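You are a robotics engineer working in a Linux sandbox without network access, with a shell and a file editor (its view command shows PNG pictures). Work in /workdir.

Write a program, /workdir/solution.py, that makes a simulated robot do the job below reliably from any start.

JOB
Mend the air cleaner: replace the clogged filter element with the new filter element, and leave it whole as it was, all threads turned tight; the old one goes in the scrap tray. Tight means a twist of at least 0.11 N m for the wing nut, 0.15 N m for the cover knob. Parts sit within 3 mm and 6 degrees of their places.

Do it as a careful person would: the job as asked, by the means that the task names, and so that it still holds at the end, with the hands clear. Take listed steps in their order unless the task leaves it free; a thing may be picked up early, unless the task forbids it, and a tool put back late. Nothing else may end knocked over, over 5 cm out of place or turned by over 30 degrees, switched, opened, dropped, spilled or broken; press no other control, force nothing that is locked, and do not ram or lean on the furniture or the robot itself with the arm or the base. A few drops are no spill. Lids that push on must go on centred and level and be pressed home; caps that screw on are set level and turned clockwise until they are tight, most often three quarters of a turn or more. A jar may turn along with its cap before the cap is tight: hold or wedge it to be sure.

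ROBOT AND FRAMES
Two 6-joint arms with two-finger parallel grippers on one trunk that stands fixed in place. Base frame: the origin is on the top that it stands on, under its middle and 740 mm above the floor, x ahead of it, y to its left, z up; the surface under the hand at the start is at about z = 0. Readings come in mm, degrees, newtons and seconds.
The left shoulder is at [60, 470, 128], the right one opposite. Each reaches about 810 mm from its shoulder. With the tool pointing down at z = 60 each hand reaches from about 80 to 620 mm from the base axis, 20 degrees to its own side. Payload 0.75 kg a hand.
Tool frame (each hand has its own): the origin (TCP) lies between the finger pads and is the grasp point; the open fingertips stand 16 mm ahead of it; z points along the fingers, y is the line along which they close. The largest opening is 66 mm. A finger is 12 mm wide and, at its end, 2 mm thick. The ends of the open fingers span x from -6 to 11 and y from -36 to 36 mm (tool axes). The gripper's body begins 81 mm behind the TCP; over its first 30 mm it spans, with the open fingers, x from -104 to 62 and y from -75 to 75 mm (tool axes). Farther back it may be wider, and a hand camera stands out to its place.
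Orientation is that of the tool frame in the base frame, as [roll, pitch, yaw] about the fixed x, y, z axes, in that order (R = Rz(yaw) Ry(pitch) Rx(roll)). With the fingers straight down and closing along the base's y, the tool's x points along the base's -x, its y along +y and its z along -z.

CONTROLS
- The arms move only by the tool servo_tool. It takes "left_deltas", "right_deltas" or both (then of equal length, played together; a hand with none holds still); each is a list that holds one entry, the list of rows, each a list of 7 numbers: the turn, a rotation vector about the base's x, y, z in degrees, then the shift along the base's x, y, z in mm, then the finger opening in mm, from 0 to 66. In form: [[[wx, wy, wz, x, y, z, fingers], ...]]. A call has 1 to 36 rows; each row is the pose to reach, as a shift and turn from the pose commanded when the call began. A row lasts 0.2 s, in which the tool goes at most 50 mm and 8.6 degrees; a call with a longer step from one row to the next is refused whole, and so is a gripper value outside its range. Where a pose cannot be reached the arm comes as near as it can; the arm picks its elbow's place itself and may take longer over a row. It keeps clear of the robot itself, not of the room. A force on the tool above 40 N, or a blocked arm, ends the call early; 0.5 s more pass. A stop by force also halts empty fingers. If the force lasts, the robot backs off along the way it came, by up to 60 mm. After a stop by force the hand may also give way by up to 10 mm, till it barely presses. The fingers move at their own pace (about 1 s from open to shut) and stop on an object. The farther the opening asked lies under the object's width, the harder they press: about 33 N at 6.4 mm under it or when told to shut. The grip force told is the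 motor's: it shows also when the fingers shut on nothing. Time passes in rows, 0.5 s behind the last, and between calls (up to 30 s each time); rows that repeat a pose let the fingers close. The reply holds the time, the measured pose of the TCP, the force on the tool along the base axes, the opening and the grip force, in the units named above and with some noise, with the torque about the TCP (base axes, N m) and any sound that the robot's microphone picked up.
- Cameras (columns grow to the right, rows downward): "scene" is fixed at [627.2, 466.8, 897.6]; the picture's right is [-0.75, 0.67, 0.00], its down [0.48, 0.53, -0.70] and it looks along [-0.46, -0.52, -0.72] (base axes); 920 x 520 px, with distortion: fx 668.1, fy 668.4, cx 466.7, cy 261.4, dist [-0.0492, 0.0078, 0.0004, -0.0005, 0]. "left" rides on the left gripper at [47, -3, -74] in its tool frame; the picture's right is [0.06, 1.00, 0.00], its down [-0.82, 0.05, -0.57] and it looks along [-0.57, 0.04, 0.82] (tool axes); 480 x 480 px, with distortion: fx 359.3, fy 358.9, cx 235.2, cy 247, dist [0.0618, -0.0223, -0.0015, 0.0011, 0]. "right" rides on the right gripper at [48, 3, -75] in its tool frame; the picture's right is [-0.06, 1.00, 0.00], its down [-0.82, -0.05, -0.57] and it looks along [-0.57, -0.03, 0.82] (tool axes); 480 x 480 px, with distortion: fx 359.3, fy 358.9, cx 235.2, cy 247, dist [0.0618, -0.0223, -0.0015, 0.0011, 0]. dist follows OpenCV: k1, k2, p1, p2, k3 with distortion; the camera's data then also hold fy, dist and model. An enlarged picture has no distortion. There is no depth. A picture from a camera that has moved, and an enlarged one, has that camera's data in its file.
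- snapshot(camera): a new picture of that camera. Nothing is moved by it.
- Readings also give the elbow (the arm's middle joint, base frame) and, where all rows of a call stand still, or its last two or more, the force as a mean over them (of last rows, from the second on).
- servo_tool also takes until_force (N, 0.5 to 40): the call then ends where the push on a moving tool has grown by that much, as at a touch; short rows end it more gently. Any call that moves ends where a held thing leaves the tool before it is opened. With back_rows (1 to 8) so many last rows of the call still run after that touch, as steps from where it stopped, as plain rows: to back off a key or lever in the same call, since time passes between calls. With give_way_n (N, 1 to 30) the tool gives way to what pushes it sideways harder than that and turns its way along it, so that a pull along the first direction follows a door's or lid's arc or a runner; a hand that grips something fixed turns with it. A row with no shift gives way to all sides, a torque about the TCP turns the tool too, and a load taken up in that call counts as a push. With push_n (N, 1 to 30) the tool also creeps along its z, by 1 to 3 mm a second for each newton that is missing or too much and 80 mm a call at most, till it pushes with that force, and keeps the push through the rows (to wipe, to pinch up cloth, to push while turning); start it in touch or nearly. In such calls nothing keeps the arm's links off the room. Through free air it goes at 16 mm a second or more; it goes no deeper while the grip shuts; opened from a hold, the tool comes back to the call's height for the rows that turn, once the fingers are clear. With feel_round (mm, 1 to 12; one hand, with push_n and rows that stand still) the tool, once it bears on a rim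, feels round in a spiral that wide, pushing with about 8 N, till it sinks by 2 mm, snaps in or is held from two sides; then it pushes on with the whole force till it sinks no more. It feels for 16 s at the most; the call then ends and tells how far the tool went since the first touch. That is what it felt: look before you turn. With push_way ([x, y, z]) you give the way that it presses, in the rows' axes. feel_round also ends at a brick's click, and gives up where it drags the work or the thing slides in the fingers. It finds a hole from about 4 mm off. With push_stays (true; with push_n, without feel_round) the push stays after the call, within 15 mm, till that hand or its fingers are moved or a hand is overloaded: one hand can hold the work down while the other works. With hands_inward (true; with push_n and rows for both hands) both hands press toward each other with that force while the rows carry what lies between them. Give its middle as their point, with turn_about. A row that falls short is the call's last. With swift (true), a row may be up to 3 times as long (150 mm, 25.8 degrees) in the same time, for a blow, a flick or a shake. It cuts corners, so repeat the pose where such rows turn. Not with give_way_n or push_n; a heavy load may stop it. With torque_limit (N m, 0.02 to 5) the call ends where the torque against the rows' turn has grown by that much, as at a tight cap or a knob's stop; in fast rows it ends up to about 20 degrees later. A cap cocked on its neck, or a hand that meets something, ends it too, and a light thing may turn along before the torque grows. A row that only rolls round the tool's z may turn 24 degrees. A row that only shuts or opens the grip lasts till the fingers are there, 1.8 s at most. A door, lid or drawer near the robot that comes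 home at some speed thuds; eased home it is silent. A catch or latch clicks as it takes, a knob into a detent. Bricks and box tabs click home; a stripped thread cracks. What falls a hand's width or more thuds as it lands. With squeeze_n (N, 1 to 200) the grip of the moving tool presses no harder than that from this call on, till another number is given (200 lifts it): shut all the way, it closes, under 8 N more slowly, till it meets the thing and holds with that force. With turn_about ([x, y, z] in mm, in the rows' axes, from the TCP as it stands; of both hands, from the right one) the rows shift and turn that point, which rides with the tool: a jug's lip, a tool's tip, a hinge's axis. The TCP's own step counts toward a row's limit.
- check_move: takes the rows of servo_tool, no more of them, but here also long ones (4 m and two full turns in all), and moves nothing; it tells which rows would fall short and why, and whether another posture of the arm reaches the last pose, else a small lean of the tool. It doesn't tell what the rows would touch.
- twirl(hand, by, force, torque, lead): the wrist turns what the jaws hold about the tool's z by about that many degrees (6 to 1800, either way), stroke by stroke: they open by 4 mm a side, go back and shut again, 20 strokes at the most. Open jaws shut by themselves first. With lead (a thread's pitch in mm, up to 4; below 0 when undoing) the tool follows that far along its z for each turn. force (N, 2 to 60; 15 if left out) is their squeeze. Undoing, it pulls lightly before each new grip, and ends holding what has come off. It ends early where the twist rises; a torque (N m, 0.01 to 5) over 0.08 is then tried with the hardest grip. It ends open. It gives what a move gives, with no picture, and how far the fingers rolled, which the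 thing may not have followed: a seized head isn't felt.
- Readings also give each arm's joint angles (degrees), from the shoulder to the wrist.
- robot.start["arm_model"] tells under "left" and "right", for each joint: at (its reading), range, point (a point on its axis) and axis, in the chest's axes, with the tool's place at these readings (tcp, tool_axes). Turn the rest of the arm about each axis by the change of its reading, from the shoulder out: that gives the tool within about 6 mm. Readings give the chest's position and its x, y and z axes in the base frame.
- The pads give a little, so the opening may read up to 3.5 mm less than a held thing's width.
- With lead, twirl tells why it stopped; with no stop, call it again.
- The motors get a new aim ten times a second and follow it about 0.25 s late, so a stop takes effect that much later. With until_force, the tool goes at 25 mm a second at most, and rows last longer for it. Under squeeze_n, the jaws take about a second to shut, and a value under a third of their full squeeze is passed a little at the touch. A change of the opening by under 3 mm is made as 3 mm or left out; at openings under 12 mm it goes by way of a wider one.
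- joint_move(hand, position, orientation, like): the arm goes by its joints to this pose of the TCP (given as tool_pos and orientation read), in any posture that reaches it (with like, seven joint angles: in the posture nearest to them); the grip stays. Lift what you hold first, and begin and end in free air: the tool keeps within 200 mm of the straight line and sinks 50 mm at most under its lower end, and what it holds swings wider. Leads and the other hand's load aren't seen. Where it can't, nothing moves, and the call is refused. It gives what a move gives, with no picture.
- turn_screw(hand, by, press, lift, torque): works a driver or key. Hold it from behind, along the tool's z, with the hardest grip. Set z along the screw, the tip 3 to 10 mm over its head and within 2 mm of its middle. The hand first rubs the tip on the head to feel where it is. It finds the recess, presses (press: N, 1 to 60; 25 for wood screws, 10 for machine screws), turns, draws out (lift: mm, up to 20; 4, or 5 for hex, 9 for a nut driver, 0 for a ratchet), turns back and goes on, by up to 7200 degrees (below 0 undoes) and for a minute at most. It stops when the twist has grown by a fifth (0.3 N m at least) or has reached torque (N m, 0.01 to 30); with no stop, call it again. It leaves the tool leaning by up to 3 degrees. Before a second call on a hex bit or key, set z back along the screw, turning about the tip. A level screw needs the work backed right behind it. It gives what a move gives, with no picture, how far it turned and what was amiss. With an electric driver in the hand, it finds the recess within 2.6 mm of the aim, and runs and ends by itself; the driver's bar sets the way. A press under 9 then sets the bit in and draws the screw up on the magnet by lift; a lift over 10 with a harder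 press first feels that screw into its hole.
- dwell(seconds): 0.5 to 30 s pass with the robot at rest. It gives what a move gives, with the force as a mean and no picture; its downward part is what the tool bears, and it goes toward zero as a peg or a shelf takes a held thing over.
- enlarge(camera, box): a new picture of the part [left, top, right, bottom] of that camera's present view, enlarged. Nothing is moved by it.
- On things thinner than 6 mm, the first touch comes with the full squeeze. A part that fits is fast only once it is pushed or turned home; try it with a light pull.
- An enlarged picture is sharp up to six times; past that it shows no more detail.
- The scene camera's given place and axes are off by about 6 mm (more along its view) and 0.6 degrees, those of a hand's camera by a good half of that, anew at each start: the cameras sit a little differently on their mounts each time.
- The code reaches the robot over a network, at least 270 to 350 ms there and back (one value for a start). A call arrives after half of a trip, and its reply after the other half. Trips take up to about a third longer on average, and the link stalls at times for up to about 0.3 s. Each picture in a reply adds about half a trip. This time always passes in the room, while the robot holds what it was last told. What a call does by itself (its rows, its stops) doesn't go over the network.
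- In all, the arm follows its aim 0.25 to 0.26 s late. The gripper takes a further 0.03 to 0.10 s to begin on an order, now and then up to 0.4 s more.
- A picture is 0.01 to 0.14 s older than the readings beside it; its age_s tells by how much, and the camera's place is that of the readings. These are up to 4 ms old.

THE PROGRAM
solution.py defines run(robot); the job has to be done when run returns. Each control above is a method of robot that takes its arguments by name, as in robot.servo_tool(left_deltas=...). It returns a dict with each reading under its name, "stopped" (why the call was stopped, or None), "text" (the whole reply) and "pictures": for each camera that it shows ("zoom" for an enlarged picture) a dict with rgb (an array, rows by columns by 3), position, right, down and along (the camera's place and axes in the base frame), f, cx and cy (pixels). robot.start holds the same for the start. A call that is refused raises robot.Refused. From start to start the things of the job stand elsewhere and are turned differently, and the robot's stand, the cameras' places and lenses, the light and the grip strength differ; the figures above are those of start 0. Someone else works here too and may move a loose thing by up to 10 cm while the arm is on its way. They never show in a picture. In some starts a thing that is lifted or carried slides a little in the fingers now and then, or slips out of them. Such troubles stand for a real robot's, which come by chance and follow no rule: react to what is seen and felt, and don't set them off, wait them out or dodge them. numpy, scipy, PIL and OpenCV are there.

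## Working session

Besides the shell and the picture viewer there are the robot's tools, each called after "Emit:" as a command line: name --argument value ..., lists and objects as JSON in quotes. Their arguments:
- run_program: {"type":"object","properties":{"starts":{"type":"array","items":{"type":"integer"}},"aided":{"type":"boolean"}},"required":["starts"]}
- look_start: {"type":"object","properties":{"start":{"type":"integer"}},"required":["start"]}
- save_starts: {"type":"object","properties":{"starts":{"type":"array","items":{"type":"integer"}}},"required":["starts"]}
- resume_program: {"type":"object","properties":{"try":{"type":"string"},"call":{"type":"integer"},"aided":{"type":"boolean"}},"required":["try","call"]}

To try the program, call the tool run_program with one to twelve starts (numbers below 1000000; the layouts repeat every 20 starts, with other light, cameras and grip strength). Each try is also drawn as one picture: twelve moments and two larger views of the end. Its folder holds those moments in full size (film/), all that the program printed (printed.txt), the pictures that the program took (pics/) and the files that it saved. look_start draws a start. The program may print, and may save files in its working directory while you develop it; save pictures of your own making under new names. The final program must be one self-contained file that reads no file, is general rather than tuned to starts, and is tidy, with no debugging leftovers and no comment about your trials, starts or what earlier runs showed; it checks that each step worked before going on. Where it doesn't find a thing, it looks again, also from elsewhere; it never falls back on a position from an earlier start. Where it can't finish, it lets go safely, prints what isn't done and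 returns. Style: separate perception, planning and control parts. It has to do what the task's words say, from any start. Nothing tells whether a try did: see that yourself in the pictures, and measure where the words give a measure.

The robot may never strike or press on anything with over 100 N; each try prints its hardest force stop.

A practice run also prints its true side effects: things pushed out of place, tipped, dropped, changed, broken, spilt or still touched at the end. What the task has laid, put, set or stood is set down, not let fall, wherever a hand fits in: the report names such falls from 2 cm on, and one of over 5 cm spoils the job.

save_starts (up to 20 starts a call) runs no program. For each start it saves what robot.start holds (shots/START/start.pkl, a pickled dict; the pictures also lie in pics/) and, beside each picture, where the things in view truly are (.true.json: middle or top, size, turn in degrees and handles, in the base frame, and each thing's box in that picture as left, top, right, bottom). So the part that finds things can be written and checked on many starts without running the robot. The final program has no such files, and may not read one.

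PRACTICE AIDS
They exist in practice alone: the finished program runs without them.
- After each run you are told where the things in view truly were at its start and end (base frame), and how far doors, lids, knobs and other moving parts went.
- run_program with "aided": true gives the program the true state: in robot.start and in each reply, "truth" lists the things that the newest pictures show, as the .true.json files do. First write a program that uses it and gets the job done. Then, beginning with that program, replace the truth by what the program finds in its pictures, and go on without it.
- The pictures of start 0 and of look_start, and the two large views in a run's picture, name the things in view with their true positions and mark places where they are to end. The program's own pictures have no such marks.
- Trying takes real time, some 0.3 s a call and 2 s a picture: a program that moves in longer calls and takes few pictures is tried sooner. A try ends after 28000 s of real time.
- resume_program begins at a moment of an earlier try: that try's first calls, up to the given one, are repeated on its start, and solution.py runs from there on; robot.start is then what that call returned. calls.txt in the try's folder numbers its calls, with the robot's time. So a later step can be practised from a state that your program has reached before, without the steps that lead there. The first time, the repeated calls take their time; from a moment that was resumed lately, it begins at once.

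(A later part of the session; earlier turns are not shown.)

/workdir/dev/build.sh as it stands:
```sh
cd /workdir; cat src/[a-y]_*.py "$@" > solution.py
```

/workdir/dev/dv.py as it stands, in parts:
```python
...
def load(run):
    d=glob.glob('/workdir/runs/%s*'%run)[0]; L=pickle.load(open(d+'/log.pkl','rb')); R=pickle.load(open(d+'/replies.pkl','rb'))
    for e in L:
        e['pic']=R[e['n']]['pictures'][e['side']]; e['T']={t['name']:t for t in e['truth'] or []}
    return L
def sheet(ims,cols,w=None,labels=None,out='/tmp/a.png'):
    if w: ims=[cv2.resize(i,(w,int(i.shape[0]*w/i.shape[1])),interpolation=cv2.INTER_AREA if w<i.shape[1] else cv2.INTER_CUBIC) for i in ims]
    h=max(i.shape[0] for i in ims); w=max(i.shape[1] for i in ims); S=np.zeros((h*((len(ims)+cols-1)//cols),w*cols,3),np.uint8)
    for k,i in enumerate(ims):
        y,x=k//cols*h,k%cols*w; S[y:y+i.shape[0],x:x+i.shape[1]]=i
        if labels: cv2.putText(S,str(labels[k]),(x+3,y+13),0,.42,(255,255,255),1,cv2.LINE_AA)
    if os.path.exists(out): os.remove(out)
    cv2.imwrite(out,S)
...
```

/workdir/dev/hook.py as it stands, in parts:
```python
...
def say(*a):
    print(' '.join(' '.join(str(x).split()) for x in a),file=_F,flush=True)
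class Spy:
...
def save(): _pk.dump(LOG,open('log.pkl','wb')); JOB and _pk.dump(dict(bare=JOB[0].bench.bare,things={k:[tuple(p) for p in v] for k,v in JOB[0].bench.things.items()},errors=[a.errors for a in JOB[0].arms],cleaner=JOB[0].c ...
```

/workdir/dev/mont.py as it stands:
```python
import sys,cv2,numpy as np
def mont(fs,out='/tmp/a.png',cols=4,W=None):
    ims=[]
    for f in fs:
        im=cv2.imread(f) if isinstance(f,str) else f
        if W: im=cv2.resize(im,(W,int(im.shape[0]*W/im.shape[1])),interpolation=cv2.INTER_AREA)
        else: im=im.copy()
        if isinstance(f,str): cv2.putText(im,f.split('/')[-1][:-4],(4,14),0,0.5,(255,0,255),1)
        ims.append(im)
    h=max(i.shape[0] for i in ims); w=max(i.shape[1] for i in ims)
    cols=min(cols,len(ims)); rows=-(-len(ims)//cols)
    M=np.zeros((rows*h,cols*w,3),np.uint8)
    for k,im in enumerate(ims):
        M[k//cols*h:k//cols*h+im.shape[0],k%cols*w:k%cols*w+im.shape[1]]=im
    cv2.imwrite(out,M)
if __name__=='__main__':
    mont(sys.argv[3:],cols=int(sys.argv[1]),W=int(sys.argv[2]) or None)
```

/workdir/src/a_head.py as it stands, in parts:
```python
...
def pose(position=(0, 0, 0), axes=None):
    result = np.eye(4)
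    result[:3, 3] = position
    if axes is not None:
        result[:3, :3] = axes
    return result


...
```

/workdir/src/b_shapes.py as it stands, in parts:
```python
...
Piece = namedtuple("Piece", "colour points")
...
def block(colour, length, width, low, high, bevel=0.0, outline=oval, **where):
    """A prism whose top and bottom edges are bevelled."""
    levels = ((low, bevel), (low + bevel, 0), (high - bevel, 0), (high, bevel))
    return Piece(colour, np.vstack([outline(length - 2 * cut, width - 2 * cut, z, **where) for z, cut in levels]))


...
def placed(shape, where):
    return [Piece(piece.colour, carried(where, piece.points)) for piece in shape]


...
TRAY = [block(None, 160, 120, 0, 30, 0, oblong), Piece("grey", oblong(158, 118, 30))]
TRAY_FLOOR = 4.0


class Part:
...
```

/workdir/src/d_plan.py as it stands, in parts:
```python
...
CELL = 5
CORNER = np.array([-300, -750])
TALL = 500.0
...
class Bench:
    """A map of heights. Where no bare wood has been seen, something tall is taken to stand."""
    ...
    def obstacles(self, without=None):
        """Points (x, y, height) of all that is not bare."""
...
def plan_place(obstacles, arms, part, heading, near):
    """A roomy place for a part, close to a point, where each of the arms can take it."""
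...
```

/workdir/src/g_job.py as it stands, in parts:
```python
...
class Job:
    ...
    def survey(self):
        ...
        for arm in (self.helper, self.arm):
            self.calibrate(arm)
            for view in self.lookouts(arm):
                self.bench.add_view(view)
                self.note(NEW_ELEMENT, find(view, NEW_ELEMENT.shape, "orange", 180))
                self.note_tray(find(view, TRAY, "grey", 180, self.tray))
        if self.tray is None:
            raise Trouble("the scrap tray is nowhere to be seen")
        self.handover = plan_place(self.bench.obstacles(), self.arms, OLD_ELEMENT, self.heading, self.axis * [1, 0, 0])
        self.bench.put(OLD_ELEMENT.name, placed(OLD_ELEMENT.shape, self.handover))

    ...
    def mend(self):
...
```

```bash
cd /workdir; grep -hE "SEE|frame|HAND|ERRORS|!!!" runs/025_start9/dev.txt | cut -c1-200; for s in 2 13 14; do grep -hE "frame|HAND|ERRORS|!!!|stopped" runs/025_start$s/dev.txt | cut -c1-250; done
cat > dev/t_map.py <<'E'
from dv import *
ims=[];lab=[]
for d in sorted(glob.glob('/workdir/runs/%s*'%sys.argv[1])):
    B=pickle.load(open(d+'/bench.pkl','rb')); b=Bench(); b.bare=B['bare']; b.things={k:[Piece(*p) for p in v] for k,v in B['things'].items()}
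    o=b.obstacles(); H=np.zeros(b.bare.shape); ij=((o[:,:2]-CORNER)/CELL).round().astype(int); H[ij[:,0],ij[:,1]]=o[:,2]
    im=np.zeros(H.shape+(3,),np.uint8); im[H==0]=(120,170,200); im[H>0]=np.c_[np.clip(H[H>0]*2,0,255),np.zeros((H>0).sum()),200-np.clip(H[H>0],0,200)]; im[H>=TALL]=40
    for p in ((0,0),(60,470),(60,-470)): cv2.circle(im,tuple(((np.array(p)-CORNER)//CELL)[::-1].tolist()),2,(255,255,255),-1)
    ims.append(np.ascontiguousarray(im[::-1,::-1][20:180,30:270])); lab.append(d[-7:])
sheet(ims,4 if len(ims)>4 else 2,400 if len(ims)>4 else 600,lab)
E
cd dev; python3 t_map.py 025
```

```text
SEE stack find<survey c0.47 s0.58 v1.00 [165.6 73.6 -6.6] moved [ 17.7 11. -6.6 -0.6 1.4 -88.7] 
SEE new filter element find<survey c0.86 s1.00 v1.00 [279.2 390.1 2.5] moved [ 0.3 0.9 2.5 -0.6 0.7 82.4] ERR [-19.7 48.4 2.5] yaw -0.6 tilt 0.8/0
SEE stack find<survey c0.90 s0.95 v1.00 [176.1 36.5 -12.2] moved [ -0.3 -37.3 -12.2 1.1 2.9 -90.1] 
frame [-3.95 17.01 0. 0. 0. -0.15]
SEE stack calibrate<survey c0.92 s0.86 v1.00 [188.4 20. -1.2] moved [ 12.3 -16.5 -1.2 -0.7 -2.4 3.1] 
SEE stack calibrate<survey c0.92 s0.74 v1.00 [176.3 37.4 0.4] moved [ 0.2 0.9 0.4 0.1 0.1 -0. ] 
SEE stack calibrate<survey c0.89 s0.68 v1.00 [176. 34.3 -0.6] moved [-0.1 -2.2 -0.6 -1.6 -0.7 0. ] 
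SEE new filter element find<survey c0.38 s0.35 v1.00 [187.2 13.1 -0.2] moved [ 3.4 0.4 -0.2 0. -0. 23.2] ERR [-107.9 -345.4 -0.2] yaw -59.7 tilt 0.0/0
SEE new filter element find<survey c0.94 s0.91 v0.95 [303.1 404.1 0.4] moved [ 0.9 8.2 0.4 -0. 0. 79.7] ERR [ 7. 45.9 0.4] yaw -3.1 tilt 0.0/0
SEE scrap tray find<survey c0.73 s0.46 v0.43 [ 53.4 -408.2 0. ] moved [-19. -20.5 0. 0. -0. 45.1] ERR [-241.5 -175.1 0. ] yaw -44.8 tilt 0.0/0
SEE scrap tray find<survey c0.97 s0.76 v0.84 [ 300.7 -226. 0.7] moved [ 7.6 13.5 0.7 0.1 0. -88.6] ERR [5.3 7.8 0.7] yaw 1.5 tilt 0.1/0
SEE new filter element find<survey c0.30 s0.30 v1.00 [184.1 9.7 0. ] moved [-3.6 -7.9 0. 0. 0. 26.7] ERR [-110.9 -348.8 0. ] yaw -56.1 tilt 0.0/0
SEE new filter element find<survey c0.88 s0.83 v0.86 [299.4 396. 0.5] moved [ 0.5 10.5 0.5 -0. 0. 78.9] ERR [ 3.3 37.8 0.5] yaw -3.9 tilt 0.0/0
SEE scrap tray find<survey c0.97 s0.97 v1.00 [ 305.7 -229.7 1. ] moved [ 1.4 11. 1. 0.3 0. -1. ] ERR [10.3 4.1 1. ] yaw 0.6 tilt 0.3/0
SEE new filter element find<survey c0.27 s0.23 v1.00 [197.8 54.4 -0.1] moved [-10.7 30.5 -0.1 -0. -0. -77.4] ERR [ -97.3 -304.1 -0.1] yaw 19.8 tilt 0.0/0
SEE new filter element find<survey c0.91 s0.88 v1.00 [296.3 373.8 0. ] moved [-0.5 4.2 0. 0. -0.1 81.8] ERR [ 0.3 15.5 0. ] yaw -1.0 tilt 0.1/0
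SEE scrap tray find<survey c0.63 s0.27 v0.71 [487.7 -68.9 0. ] moved [ 3.6 -44.8 0. 0. -0. -75.4] ERR [191.9 165.4 0. ] yaw -74.8 tilt 0.0/0
SEE scrap tray find<survey c0.71 s0.19 v0.87 [ 0.4 614.8 1.1] moved [-55.4 119.7 1.1 -0. -0.1 -88.5] ERR [-297.2 847.8 1.1] yaw -88.0 tilt 0.1/0
SEE new filter element find<survey c0.41 s0.33 v1.00 [181.1 7.2 0.1] moved [ 4. 9. 0.1 0. -0. 14.3] ERR [-113.9 -351.3 0.1] yaw -68.5 tilt 0.0/0
SEE new filter element find<survey c0.28 s0.17 v1.00 [193.6 61.6 -0.1] moved [11.4 4.1 -0.1 0. 0. -3. ] ERR [-101.6 -296.9 -0.1] yaw -85.9 tilt 0.0/0
SEE new filter element find<survey c0.93 s1.00 v1.00 [296.6 373.7 0.1] moved [ 0.7 2.3 0.1 0. -0. 83.2] ERR [ 0.6 15.4 0.1] yaw 0.3 tilt 0.0/0
SEE scrap tray find<survey c0.98 s0.90 v0.44 [ 314.8 -208.8 -0. ] moved [ 24. -16.1 -0. -0. 0. -90. ] ERR [19.3 25. -0. ] yaw -89.4 tilt 0.0/0
SEE stack calibrate<survey c0.94 s0.85 v1.00 [184. 33.4 -3.7] moved [ 7.9 -3.1 -3.7 2.4 -0. -0.4] 
SEE stack calibrate<survey c0.94 s0.76 v1.00 [177. 37. 0.2] moved [ 0.9 0.5 0.2 -0.1 -0. 0.1] 
SEE stack calibrate<survey c0.93 s0.74 v1.00 [176. 38.2 -0.3] moved [-0.1 1.6 -0.3 0. -0.3 0.1] 
SEE stack calibrate<survey c0.93 s0.85 v0.94 [175.8 36.9 -0.3] moved [-0.3 0.4 -0.3 -0.2 0. 0. ] 
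SEE stack calibrate<survey c0.93 s0.94 v0.68 [175.8 37.7 0.8] moved [-0.3 1.2 0.8 0.2 -0. 0.1] 
SEE stack calibrate<survey c0.95 s0.82 v0.96 [176. 36.3 -0.4] moved [-0.1 -0.2 -0.4 -0.2 -0.2 0.2] 
SEE stack calibrate<survey c0.95 s0.77 v0.96 [176.1 36.4 -0.1] moved [-0. -0.1 -0.1 -0.1 -0. 0.1] 
SEE stack calibrate<survey c0.93 s0.77 v0.72 [175.8 34.9 0.6] moved [-0.3 -1.6 0.6 -0.5 0.2 -0.1] 
SEE new filter element find<survey c0.97 s1.00 v1.00 [295.4 358.6 -0.1] moved [ 0.2 -3.5 -0.1 -0. -0. 82.8] ERR [-0.6 0.4 -0.1] yaw -0.0 tilt 0.0/0
SEE scrap tray find<survey c0.97 s0.70 v1.00 [ 296. -233.1 0.3] moved [ 0.6 -19.1 0.3 0. -0.1 -0.5] ERR [0.6 0.7 0.3] yaw 0.1 tilt 0.1/0
SEE scrap tray find<survey c0.43 s0.05 v0.93 [ 525.7 -326.5 -0.1] moved [ 38.3 -129. -0.1 0. 0. 72.1] ERR [230.6 -92.1 -0.1] yaw 72.6 tilt 0.0/0
SEE scrap tray find<survey c0.56 s0.22 v0.52 [ 72.3 423.8 0. ] moved [ 4.1 6.9 0. -0. 0. 44.8] ERR [-224.9 657. 0. ] yaw 45.3 tilt 0.0/0
SEE new filter element find<survey c0.95 s1.00 v1.00 [295.8 358.5 -0.8] moved [-0.7 -3.9 -0.8 0. -0. 82.5] ERR [-0.1 0.3 -0.8] yaw -0.4 tilt 0.0/0
SEE scrap tray find<survey c0.96 s0.70 v1.00 [ 296.5 -231.2 -0.1] moved [ 0.1 -21.8 -0.1 0. 0. -0.6] ERR [ 1.1 2.6 -0.1] yaw -0.1 tilt 0.0/0
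SEE new filter element find<survey c0.26 s0.22 v0.95 [195.5 17.8 0.1] moved [-11.5 -33.9 0.1 -0. 0. 66.8] ERR [ -99.6 -340.6 0.1] yaw -16.0 tilt 0.0/0
SEE scrap tray find<survey c0.97 s0.87 v1.00 [ 296.9 -227.6 0.5] moved [ 0.7 -9.7 0.5 -0.4 0. -0.6] ERR [1.5 6.3 0.5] yaw -0.1 tilt 0.4/0
SEE scrap tray find<survey c0.98 s0.71 v1.00 [ 295.8 -234.1 0.3] moved [ 0.2 -16.4 0.3 -0. -0.1 0.3] ERR [ 0.4 -0.3 0.3] yaw 0.3 tilt 0.1/0
HANDOVER [300. 0.] [27, 53]
ERRORS left [-0.1 -0.12 0.33 0.92 -2.12 0.06 -8.38 16.88 -0.26 0.94 0.48 -0.07 -0.26] [-1.03 1.29 -0.1 3.77 -0.79 1.93 -0.01 7.29 7.11 0.35 3.71 1.13 -0.67]
frame [ 1.3 11.36 0. 0. 0. 0.18]
HANDOVER [130. 70.] [142, 37]
ERRORS right [ 0.11 0.53 -1.09 -0.2 3.29 -1.81 8.43 9.94 -4.79 0.72 0.51 -0.04 -0.25] [-1.12 -0.36 -0.59 2.25 2.5 -5.33 3.57 15.59 -4.27 0.12 0.73 0.27 -0.3 ]
frame [-6.04 16.29 0. 0. 0. -0.13]
HANDOVER [240. 0.] [50, 79]
ERRORS left [ 0.03 0.11 0.43 0.31 -0.99 2.84 -9.09 16.41 1.09 -0.23 -0.96 -0.1 -0.23] [ 0.67 0.47 -0.09 -2. -0.1 2.25 -3.95 15.73 -1.58 1.03 1.23 0.11 -0.3 ]
frame [ 2. -7.55 0. 0. 0. 0.35]
HANDOVER [170. 50.] [133, 30]
ERRORS right [ -0.72 0.03 -1.1 3.47 0.49 0.63 4.26 -10.87 -4.69 1.51 0.27 -0.07 -0.3 ] [-0.79 0.48 -0.92 0.64 0.57 0.79 -3.54 -3.35 -0.41 -1.26 0.1 0.14 -0.23]
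```

View /tmp/a.png

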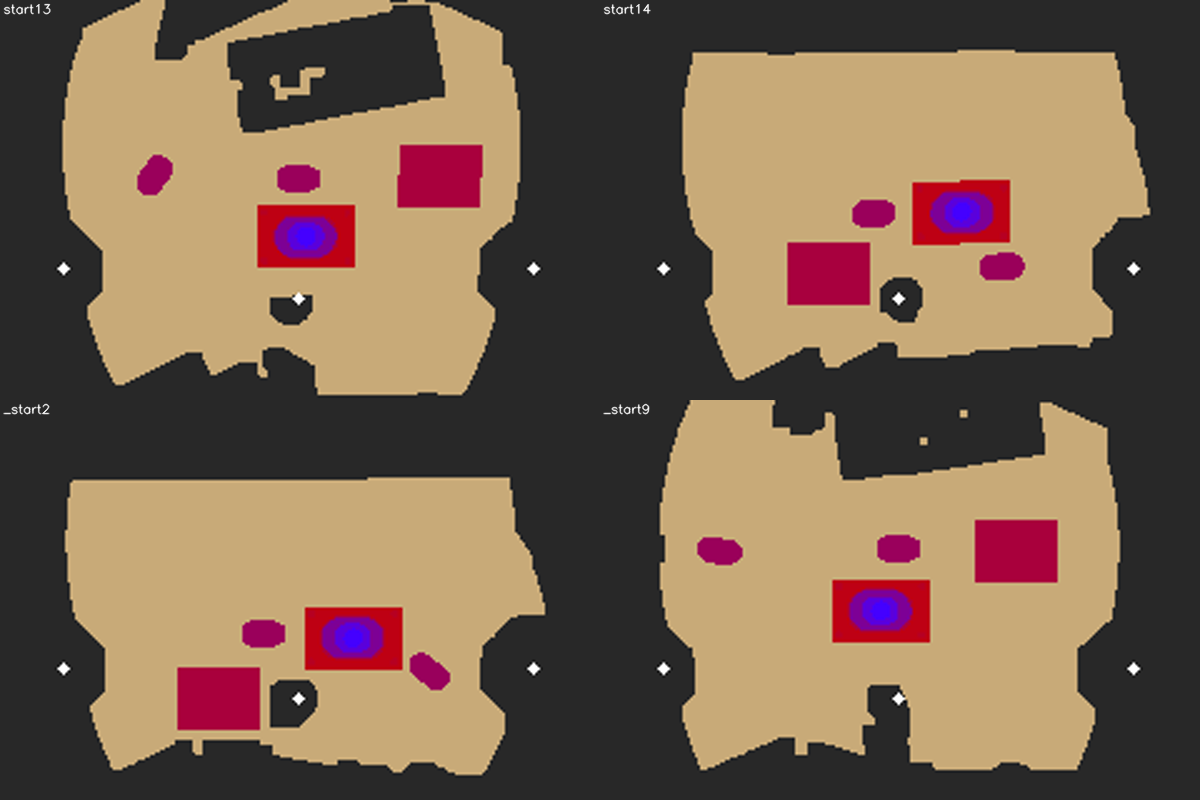

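```bash
cd /workdir; python3 - <<'E'
p='/workdir/src/g_job.py'; s=open(p).read()
s=s.replace('''        self.handover = plan_place(''','''        self.bench.things["post"] = placed(POST, pose(self.arm.errors[6:9]))
        self.handover = plan_place(''')
open(p,'w').write(s)
p='/workdir/src/b_shapes.py'; s=open(p).read()
s=s.replace('''TRAY_FLOOR = 4.0
''','''TRAY_FLOOR = 4.0
POST = [block(None, 90, 90, 0, 500)]
''')
open(p,'w').write(s)
E
cat > dev/m_job.py <<'E'
def run(robot):
    robot=Spy(robot)
    try:
        j=Job(robot); j.mend(); say('DONE')
    except Trouble as t: say('FAILED',t)
    finally: save()
E
sh dev/build.sh dev/hook.py dev/m_job.py; python3 -c "import solution"; rm -f dev.txt
```

```text
(no output)
```

Emit:
run_program --starts '[4,0,6]' --aided true

```text
start 4: the program ran to its end; ended at 351 s after 226 calls; force stops 0; side effects: none; picture: runs/026_start4/film.png
truly, at the start (base frame, mm): new filter element middle [121.0, 232.0, 23.0], turned 24.0 degrees; air cleaner cover middle [180.0, 20.0, 68.0], turned -90.0 degrees; cover knob middle [180.0, 20.0, 121.0], turned -90.0 degrees; scrap top [300.0, -250.0, 4.0], turned -90.0 degrees; scrap tray middle [300.0, -250.0, 15.0], turned -90.0 degrees; leaflet middle [571.0, -17.0, 133.0], turned -96.0 degrees
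truly, at the end (base frame, mm): new filter element middle [121.0, 232.0, 23.0], turned 24.0 degrees; foam sleeve middle [180.0, 20.0, 43.0], turned -90.0 degrees; wide washer middle [180.0, 20.0, 82.0], turned -90.0 degrees; air cleaner cover middle [342.0, 159.0, 42.0], turned -91.0 degrees; wing nut middle [180.0, 20.0, 93.0], turned -90.0 degrees; cover knob middle [213.0, 181.0, 11.0], turned 111.0 degrees; clogged filter element middle [180.0, 20.0, 49.0], turned -90.0 degrees; scrap top [300.0, -250.0, 4.0], turned -90.0 degrees; scrap tray middle [300.0, -250.0, 15.0], turned -90.0 degrees; leaflet middle [571.0, -17.0, 133.0], turned -96.0 degrees

start 0: the program ran to its end; ended at 376 s after 248 calls; force stops 0; side effects: none; picture: runs/026_start0/film.png
truly, at the start (base frame, mm): new filter element middle [122.0, -273.0, 23.0], turned 36.0 degrees; air cleaner cover middle [170.0, -70.0, 68.0], turned 90.0 degrees; cover knob middle [170.0, -70.0, 121.0], turned 90.0 degrees; scrap top [50.0, 200.0, 4.0], turned 90.0 degrees
truly, at the end (base frame, mm): new filter element middle [122.0, -273.0, 23.0], turned 36.0 degrees; foam sleeve middle [170.0, -70.0, 43.0], turned 90.0 degrees; wide washer middle [170.0, -70.0, 82.0], turned 90.0 degrees; air cleaner cover middle [260.0, -284.0, 42.0], turned 89.0 degrees; wing nut middle [170.0, -70.0, 94.0], turned -80.0 degrees; cover knob middle [290.0, -134.0, 11.0], turned -108.0 degrees; clogged filter element middle [170.0, -70.0, 49.0], turned 90.0 degrees; scrap top [50.0, 200.0, 4.0], turned 90.0 degrees; scrap tray middle [50.0, 200.0, 15.0], turned 90.0 degrees; leaflet middle [-200.0, -81.0, 133.0], turned 78.0 degrees

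start 6: the program ran to its end; ended at 349 s after 226 calls; force stops 0; side effects: none; picture: runs/026_start6/film.png
truly, at the start (base frame, mm): new filter element middle [338.0, 220.0, 23.0], turned 36.0 degrees; air cleaner cover middle [230.0, 70.0, 68.0], turned -90.0 degrees; cover knob middle [230.0, 70.0, 121.0], turned -90.0 degrees; scrap top [350.0, -200.0, 4.0], turned -90.0 degrees; scrap tray middle [350.0, -200.0, 15.0], turned -90.0 degrees; leaflet middle [522.0, 189.0, 133.0], turned -90.0 degrees
truly, at the end (base frame, mm): new filter element middle [338.0, 220.0, 23.0], turned 36.0 degrees; foam sleeve middle [230.0, 70.0, 43.0], turned -90.0 degrees; sealing washer middle [230.0, 70.0, 76.0], turned -90.0 degrees; wide washer middle [230.0, 70.0, 82.0], turned -90.0 degrees; air cleaner cover middle [60.0, 191.0, 42.0], turned -91.0 degrees; wing nut middle [230.0, 70.0, 93.0], turned -90.0 degrees; cover knob middle [231.0, 230.0, 11.0], turned 103.0 degrees; clogged filter element middle [230.0, 70.0, 49.0], turned -90.0 degrees; scrap top [350.0, -200.0, 4.0], turned -90.0 degrees; leaflet middle [522.0, 189.0, 133.0], turned -90.0 degrees; scrap tray middle [350.0, -200.0, 15.0], turned -90.0 degrees
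```

```bash
cd /workdir; grep -v "survey" runs/026_start4/dev.txt | sed -n '12,42p' | cut -c1-175; echo ...;  tail -62 runs/026_start4/dev.txt | cut -c1-195; for s in 0 6; do grep -B3 -m1 '!!!' runs/026_start$s/dev.txt | cut -c1-200; done
```

```text
18 t33 r travel<fly<lookouts [ 156.3 -209.9 306.5] h90 tl0.6 lag [-1.5 2. -1.9] F [3 8 5] Tz -0.02 w 66.0  
20 t36 r travel<fly<withdraw [ 224.7 -391.4 307.2] h46 tl0.8 lag [-1. 1.8 -1.3] F [6 3 5] Tz 0.01 w 66.0  
21 t39 l travel<fly<calibrate [178.7 129.3 219.5] h-90 tl0.4 lag [ 0.1 0.6 -2.2] F [-3 8 -4] Tz 0.01 w 66.0  
23 t42 l travel<fly<calibrate [101.1 182.1 192.5] h-65 tl0.7 lag [-0.5 1.1 -1.8] F [ 2 -8 3] Tz 0.0 w 66.0  
25 t45 l travel<fly<calibrate [251. 174.5 186.7] h-115 tl0.5 lag [ 0.1 0.1 -1.4] F [-4 7 -5] Tz -0.01 w 66.0  
27 t48 l travel<fly<calibrate [210.2 52. 190.4] h-135 tl0.4 lag [ 0.2 -0.2 -1.1] F [-4 12 -5] Tz 0.01 w 66.0  
29 t50 l travel<fly<calibrate [177.9 38.8 172.9] h-90 tl0.2 lag [ 0.1 0.8 -1.5] F [ 0 -2 5] Tz 0.02 w 66.0  
31 t54 l travel<fly<calibrate [154.8 27.3 183.9] h-20 tl0.2 lag [-0.1 -0.3 -0.7] F [-3 12 -5] Tz -0.04 w 66.0  
33 t58 l travel<fly<calibrate [143.7 -2. 184.9] h30 tl0.3 lag [-0.1 0.1 -1. ] F [-2 14 -5] Tz -0.01 w 66.0  
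35 t61 l travel<fly<calibrate [171.7 0.3 174.4] h65 tl0.2 lag [-0.5 1.1 -1.4] F [ 1 -7 5] Tz -0.06 w 66.0  
37 t67 l travel<fly<lookouts [169.8 393.5 306. ] h-90 tl1.1 lag [-0.6 0.7 -1.3] F [ 0 0 -6] Tz 0.02 w 66.0  
39 t70 l travel<fly<lookouts [344.2 381.6 300.4] h-90 tl0.3 lag [-0.5 0.7 -1.6] F [-7 3 -6] Tz -0.01 w 66.0  
41 t74 l travel<fly<lookouts [312.6 169.5 300.7] h-90 tl0.3 lag [-0.6 1.2 -1.7] F [-7 9 -7] Tz 0.0 w 66.0  
43 t77 l travel<fly<lookouts [150.3 200.4 305.2] h-90 tl0.6 lag [-1.1 1.7 -1.8] F [ 3 -8 7] Tz -0.02 w 66.0  
45 t80 l travel<fly<withdraw [221.4 381.9 305.9] h-46 tl0.9 lag [-1. 1.7 -1.2] F [ 5 -3 4] Tz 0.03 w 66.0  
46 t85 l travel<fly<approach [179.5 20.1 165.1] h-100 tl0.5 lag [ 0.1 -0.3 -0.9] F [-3 13 -5] Tz 0.04 w 50.0  
47 t86 l _free_step<hover<approach [179.4 19. 162. ] h-101 tl0.2 lag [-1.3 1.2 -1.8] F [ 3 -11 3] Tz 0.0 w 50.0  
48 t88 l _free_step<hover<approach [178.6 20. 151.8] h-101 tl0.3 lag [-1.1 0.7 -1.5] F [ 3 -13 3] Tz 0.02 w 50.0  
49 t89 l _free_step<hover<approach [179. 21. 143.3] h-100 tl0.0 lag [ 0.4 0.2 -1.1] F [ 0 -2 4] Tz 0.0 w 50.0  
50 t90 l glide<grasp_to_turn<unscrew [179.4 19.9 139.4] h-100 tl0.2 lag [ 0.2 0.5 -1.3] F [ 0 -2 4] Tz 0.02 w 50.0  
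51 t91 l glide<grasp_to_turn<unscrew [179.5 19.8 138.9] h-101 tl0.1 lag [-0.1 0.8 -1.7] F [ 0 -3 5] Tz 0.01 w 50.0  
52 t92 l glide<grasp_to_turn<unscrew [179.4 20.1 134.1] h-100 tl0.1 lag [ 0.2 0.5 -1.4] F [ 1 -3 4] Tz -0.02 w 50.0  
53 t93 l glide<grasp_to_turn<unscrew [179.5 19.7 130.7] h-100 tl0.1 lag [ 0.3 0.5 -1.2] F [ 1 -2 4] Tz -0.03 w 50.0  
54 t94 l grip<grasp<grasp_to_turn [179.3 20. 129.7] h-100 tl0.1 lag [ 0.3 0.3 -1.1] F [ 1 -6 10] Tz -0.01 w 33.8  
55 t98 l roll<unscrew<remove [177.6 18.8 130.2] h80 tl0.5 lag [-0.8 0.1 -0.6] F [ 4 -15 1] Tz -0.04 w 33.8  
56 t99 l relax<release<unscrew [177.6 18.8 130.2] h80 tl0.5 lag [-0.3 -0. -1. ] F [ 1 -1 0] Tz 0.02 w 33.8  
57 t100 l grip<release<unscrew [178.3 18.5 129.9] h80 tl0.7 lag [-0.4 -0. -0.9] F [ 2 -4 1] Tz 0.06 w 49.8  
58 t103 l travel<grasp_to_turn<unscrew [179. 19.7 143.3] h-100 tl0.4 lag [-1.4 0.3 -1.3] F [ 2 -5 -4] Tz -0.01 w 49.8  
59 t104 l glide<grasp_to_turn<unscrew [179.5 18.9 141.6] h-100 tl0.1 lag [-0.7 0.9 -1.5] F [ 2 -7 1] Tz 0.0 w 49.8  
60 t105 l glide<grasp_to_turn<unscrew [179.1 20. 136.6] h-100 tl0.2 lag [-1.2 0.5 -1.2] F [ 4 -15 2] Tz -0.01 w 49.8  
61 t106 l glide<grasp_to_turn<unscrew [179.7 20.4 133. ] h-100 tl0.3 lag [ 0.2 0.6 -1.3] F [ 0 -2 5] Tz 0.03 w 49.8  
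...
168 t279 l _free_step<hover<approach [209. 181. 48.5] h-90 tl0.1 lag [ 0.9 0.4 -1.7] F [ 2 -2 4] Tz 0.01 w 32.0  
169 t280 l _free_step<hover<approach [209.8 180.7 40.7] h-90 tl0.3 lag [ 0.9 0.3 -1.6] F [ 0 -2 4] Tz 0.09 w 32.0  
SEE cover knob see_held<set_down c0.87 s0.80 v0.91 [209. 181.3 20.8] moved [-0. -0.4 0.6 -0.1 -0. -9.3] ERR [-2.3 1.1 0.8] yaw -0.9 tilt 0.1/0
171 t282 l glide<set_down<park [210.7 181.4 34.4] h-90 tl0.2 lag [ 1. 0.3 -1.7] F [ 0 -1 4] Tz -0.03 w 32.0  
172 t282 l glide<set_down<park [208.7 181.2 31.3] h-90 tl0.1 lag [ 1.2 0.1 -1.7] F [ 1 -1 4] Tz -0.06 w 32.0  
173 t284 l glide<set_down<park [209.6 181. 26.3] h-90 tl0.2 lag [ 1. 0.1 -1.7] F [ 0 -1 4] Tz 0.07 w 32.0  
174 t285 l glide<set_down<park [210.1 180.8 23.3] h-90 tl0.1 lag [ 1.1 0. -1.4] F [ 1 -2 4] Tz 0.07 w 32.0  
175 t286 l glide<set_down<park [209.7 181.7 20.7] h-90 tl0.4 lag [ 1.1 0.1 -2. ] F [-1 1 8] Tz 0.06 w 32.0  
176 t287 l relax<release<set_down [210.1 181.8 20.7] h-90 tl0.3 lag [ 0.2 -0.1 -1.3] F [ 2 -5 -3] Tz -0.05 w 32.0  
177 t289 l grip<release<set_down [210.1 181.9 20.7] h-90 tl0.4 lag [ 0.1 -0.1 -1.4] F [ 2 -4 -3] Tz -0.04 w 57.0  
178 t290 l _free_step<rise<set_down [209.7 182.7 62.6] h-90 tl0.3 lag [-0. -0.8 -1.1] F [ 1 0 -7] Tz -0.02 w 57.0  
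SEE cover knob see_on_bench<set_down c0.64 s0.78 v1.00 [210.3 182. -0.4] moved [ 0.7 0.9 -0.4 -0. 0. 0.5] ERR [-1. 0.8 -0.4] yaw 0.2 tilt 0.0/0
180 t294 l travel<fly<approach [179.8 18.7 148.4] h-90 tl0.5 lag [ 0.4 0.5 -1.7] F [ 0 -2 5] Tz -0.02 w 66.0  
181 t295 l _free_step<hover<approach [179.6 18.3 142. ] h-90 tl0.3 lag [-0.9 0.6 -1.6] F [ 2 -13 3] Tz 0.01 w 66.0  
182 t296 l _free_step<hover<approach [179.8 18.4 137.8] h-90 tl0.1 lag [-1.2 1. -1.8] F [ 2 -14 2] Tz 0.0 w 66.0  
183 t298 l _free_step<hover<approach [179.3 19.9 130.1] h-90 tl0.2 lag [-1.2 0.7 -1.6] F [ 4 -14 2] Tz -0.03 w 66.0  
SEE cover see_on_stud<grasp_on_stud c0.98 s0.97 v0.80 [178.5 21.3 26.6] moved [-0.8 1.3 0.6 0.1 0.1 -0.2] ERR [-0.7 1.2 0.6] yaw -0.2 tilt 0.1/0
185 t299 l glide<grasp_on_stud<remove [179.6 21.1 121.3] h-90 tl0.1 lag [ 0.4 0.2 -1. ] F [ 0 -2 5] Tz 0.05 w 66.0  
186 t300 l glide<grasp_on_stud<remove [179. 20.5 114.9] h-89 tl0.1 lag [ 0.3 0.3 -1.2] F [ 0 -2 5] Tz -0.03 w 66.0  
187 t301 l glide<grasp_on_stud<remove [179. 20.9 110.7] h-90 tl0.0 lag [ 0.4 0.2 -1. ] F [-1 -1 4] Tz -0.02 w 66.0  
188 t302 l glide<grasp_on_stud<remove [178.7 21.4 107.3] h-89 tl0.1 lag [ 0.6 -0.1 -0.9] F [ 1 -3 4] Tz -0.03 w 66.0  
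189 t304 l glide<grasp_on_stud<remove [178.8 21.7 101.8] h-90 tl0.6 lag [ 0.2 0.1 -1.3] F [-1 1 2] Tz -0.01 w 66.0  
190 t306 l grip<grasp<grasp_on_stud [178.8 21.2 101.8] h-90 tl0.4 lag [ 0.2 0.1 -1.2] F [-1 2 2] Tz -0.01 w 51.2  
191 t306 l glide<lift_off<remove [179.2 22. 105.5] h-90 tl0.6 lag [-1.2 -0.8 -0.8] F [ 1 -1 -7] Tz -0.06 w 51.2  
192 t308 l glide<lift_off<remove [179.8 20.9 111.9] h-90 tl0.6 lag [-1.2 -0.5 -1. ] F [ 0 -1 -6] Tz -0.04 w 51.2  
193 t309 l glide<lift_off<remove [179.6 19.9 117.9] h-89 tl0.4 lag [-1.3 -0.6 -0.8] F [ 0 -1 -7] Tz -0.02 w 51.2  
194 t310 l glide<lift_off<remove [178.7 20.1 124.6] h-90 tl0.4 lag [-1.4 -0.5 -0.9] F [ 1 0 -8] Tz -0.01 w 51.2  
195 t311 l glide<lift_off<remove [178.8 19.8 131.9] h-90 tl0.4 lag [-1.5 -0.4 -0.8] F [ 1 -1 -7] Tz 0.0 w 51.2  
196 t312 l glide<lift_off<remove [180.2 20.3 139.9] h-90 tl0.4 lag [-1.7 -0. -1.3] F [-1 -1 -7] Tz -0.02 w 51.2  
197 t313 l glide<lift_off<remove [178.9 21. 148. ] h-90 tl0.2 lag [-1.4 -0.5 -1. ] F [ 1 -1 -5] Tz 0.0 w 51.2  
198 t314 l glide<lift_off<remove [179. 20.2 155.8] h-90 tl0.2 lag [-1.4 -0.5 -0.9] F [ 0 -2 -6] Tz 0.0 w 51.2  
199 t315 l glide<lift_off<remove [178.8 19.8 164.7] h-90 tl0.1 lag [-1.5 -0. -1.2] F [ 0 0 -6] Tz 0.03 w 51.2  
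200 t316 l glide<lift_off<remove [179.3 20.2 172. ] h-90 tl0.1 lag [-1.6 0. -1.3] F [ 1 0 -6] Tz 0.0 w 51.2  
201 t317 l glide<lift_off<remove [179.4 19.7 180.4] h-90 tl0.0 lag [-1.7 0.3 -1.4] F [-1 1 -7] Tz 0.0 w 51.2  
202 t318 l glide<lift_off<remove [179.3 19.9 188.2] h-90 tl0.0 lag [-1.8 0.5 -1.5] F [ 0 0 -6] Tz 0.01 w 51.2  
203 t319 l glide<lift_off<remove [179.2 20.2 195. ] h-90 tl0.1 lag [-1.8 0.5 -1.5] F [ 0 0 -7] Tz 0.06 w 51.2  
204 t320 l glide<lift_off<remove [179.3 20.3 199.6] h-90 tl0.1 lag [-0.7 -0.1 -0.9] F [-1 6 -6] Tz -0.05 w 51.2  
205 t321 l glide<lift_off<remove [179.1 19.8 202.9] h-90 tl0.2 lag [-1. 0.4 -1.3] F [-2 8 -7] Tz 0.0 w 51.2  
206 t328 l travel<fly<approach [340.2 162.6 115.2] h-90 tl0.3 lag [ 0.3 0.4 -1.7] F [ 1 -1 3] Tz 0.01 w 51.2  
207 t329 l _free_step<hover<approach [339.5 162.2 109.4] h-90 tl0.3 lag [ 0.5 0.5 -1.8] F [ 2 -1 4] Tz 0.01 w 51.2  
208 t330 l _free_step<hover<approach [339.6 160.7 101.7] h-90 tl0.2 lag [ 0.5 0.2 -1.4] F [ 2 -2 4] Tz -0.04 w 51.2  
209 t332 l _free_step<hover<approach [340. 160. 95.9] h-90 tl0.2 lag [ 0.5 0.4 -1.5] F [ 2 -1 4] Tz 0.01 w 51.2  
SEE cover see_held<set_down c0.96 s0.78 v0.80 [339.2 158.7 19.8] moved [ 0.2 -2. -0. -0. -0. 0.8] ERR [-1. 0.7 -2.2] yaw 0.7 tilt 0.2/1
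211 t333 l glide<set_down<park [341.2 163.3 89.9] h-90 tl0.1 lag [ 0.5 0.5 -1.6] F [ 1 -2 4] Tz 0.04 w 51.2  
212 t334 l glide<set_down<park [339.1 162.4 86.5] h-91 tl0.1 lag [ 0.6 0.3 -1.5] F [ 2 -2 3] Tz 0.04 w 51.2  
213 t335 l glide<set_down<park [339.9 162.3 83.3] h-90 tl0.2 lag [ 0.5 0.6 -1.8] F [ 2 -1 4] Tz 0.01 w 51.2  
214 t336 l glide<set_down<park [340. 162.4 80.7] h-90 tl0.2 lag [ 0.5 0.6 -1.8] F [ 2 -2 3] Tz 0.03 w 51.2  
215 t338 l glide<set_down<park [339.6 162.8 77.3] h-90 tl0.2 lag [ 0.5 0.4 -1.6] F [ 1 -1 4] Tz 0.04 w 51.2  
216 t339 l glide<set_down<park [340. 162.4 74.8] h-90 tl0.3 lag [ 0.4 0.6 -1.8] F [ 1 -2 5] Tz 0.09 w 51.2  
217 t340 l glide<set_down<park [339.8 161.5 74.2] h-90 tl0.1 lag [ 0.5 0.7 -1.9] F [ 0 -2 10] Tz 0.11 w 51.2  
218 t341 l relax<release<set_down [339.8 161.5 74.3] h-90 tl0.1 lag [-0.2 -0. -1.3] F [ 4 -5 0] Tz 0.01 w 51.2  
219 t342 l grip<release<set_down [340. 161.5 74.3] h-90 tl0.1 lag [-0.2 -0.1 -1.2] F [ 3 -5 0] Tz 0.07 w 66.0  
220 t344 l _free_step<rise<set_down [340.4 161.9 114. ] h-90 tl0.1 lag [-1. -0.5 -1. ] F [ 0 0 -6] Tz 0.06 w 66.0  
SEE cover see_on_bench<set_down c0.98 s1.00 v0.84 [339.8 161.9 -0.9] moved [-0. 3. -0.9 0.1 0. -0.8] ERR [-0.6 1.9 -0.9] yaw 0.2 tilt 0.1/0
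222 t348 l travel<fly<approach [178.6 18. 137.2] h-100 tl0.1 lag [ 0.2 0.8 -1.5] F [ 0 -2 4] Tz 0.01 w 50.0  
223 t348 l _free_step<hover<approach [180.4 18.2 133.1] h-100 tl0.3 lag [-1.1 1. -1.7] F [ 1 -7 2] Tz 0.03 w 50.0  
224 t350 l _free_step<hover<approach [177.8 20. 120.7] h-100 tl0.2 lag [ 0.3 0.5 -1.3] F [ 1 -2 5] Tz 0.0 w 50.0  
225 t351 l _free_step<hover<approach [179. 20.9 114.9] h-100 tl0.2 lag [ 0.4 0.2 -1.2] F [ 0 -2 5] Tz 0.05 w 50.0  
SEE wing nut see_on_stud<grasp_to_turn c0.53 s0.43 v0.60 [178.5 20.9 83.6] moved [-0.7 0.9 -0.4 0. 0. 30.7] ERR [-0.7 0.9 -0.7] yaw 30.7 tilt 0.0/0
!!! TROUBLE see_on_stud<grasp_to_turn<unscrew<remove the wing nut is not in its place
!!! TROUBLE recover<attempt<mend no recovery
FAILED no recovery
246 t373 r grip<release<unscrew [171.2 -76.4 103. ] h100 tl0.4 lag [-0.6 -0.1 -0.8] F [0 1 1] Tz -0.01 w 50.2  
247 t375 r travel<grasp_to_turn<unscrew [169.6 -75.9 113.5] h-80 tl0.2 lag [-1.3 -0.1 -0.1] F [3 9 0] Tz -0.04 w 50.2  
SEE wing nut see_on_stud<grasp_to_turn c0.54 s0.45 v0.60 [169.6 -75.3 83.4] moved [ 0.4 0.2 -1.2 0. -0. 44.5] ERR [ 0.4 0.2 -2. ] yaw 34.5 tilt 0.0/0
!!! TROUBLE see_on_stud<grasp_to_turn<unscrew<remove the wing nut is not in its place
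224 t347 l _free_step<hover<approach [228.5 68.7 122.6] h-91 tl0.3 lag [-1.1 0.8 -1.6] F [ 5 -10 0] Tz 0.02 w 49.9  
225 t348 l _free_step<hover<approach [229. 68.6 114.6] h-91 tl0.2 lag [ 0.1 0.8 -1.4] F [0 0 2] Tz 0.01 w 49.9  
SEE wing nut see_on_stud<grasp_to_turn c0.53 s0.43 v0.67 [228.6 70.3 83. ] moved [ 0.2 1.4 -1. -0. -0. 45.5] ERR [ 0.3 1.4 -1.4] yaw 45.5 tilt 0.0/0
!!! TROUBLE see_on_stud<grasp_to_turn<unscrew<remove the wing nut is not in its place
```

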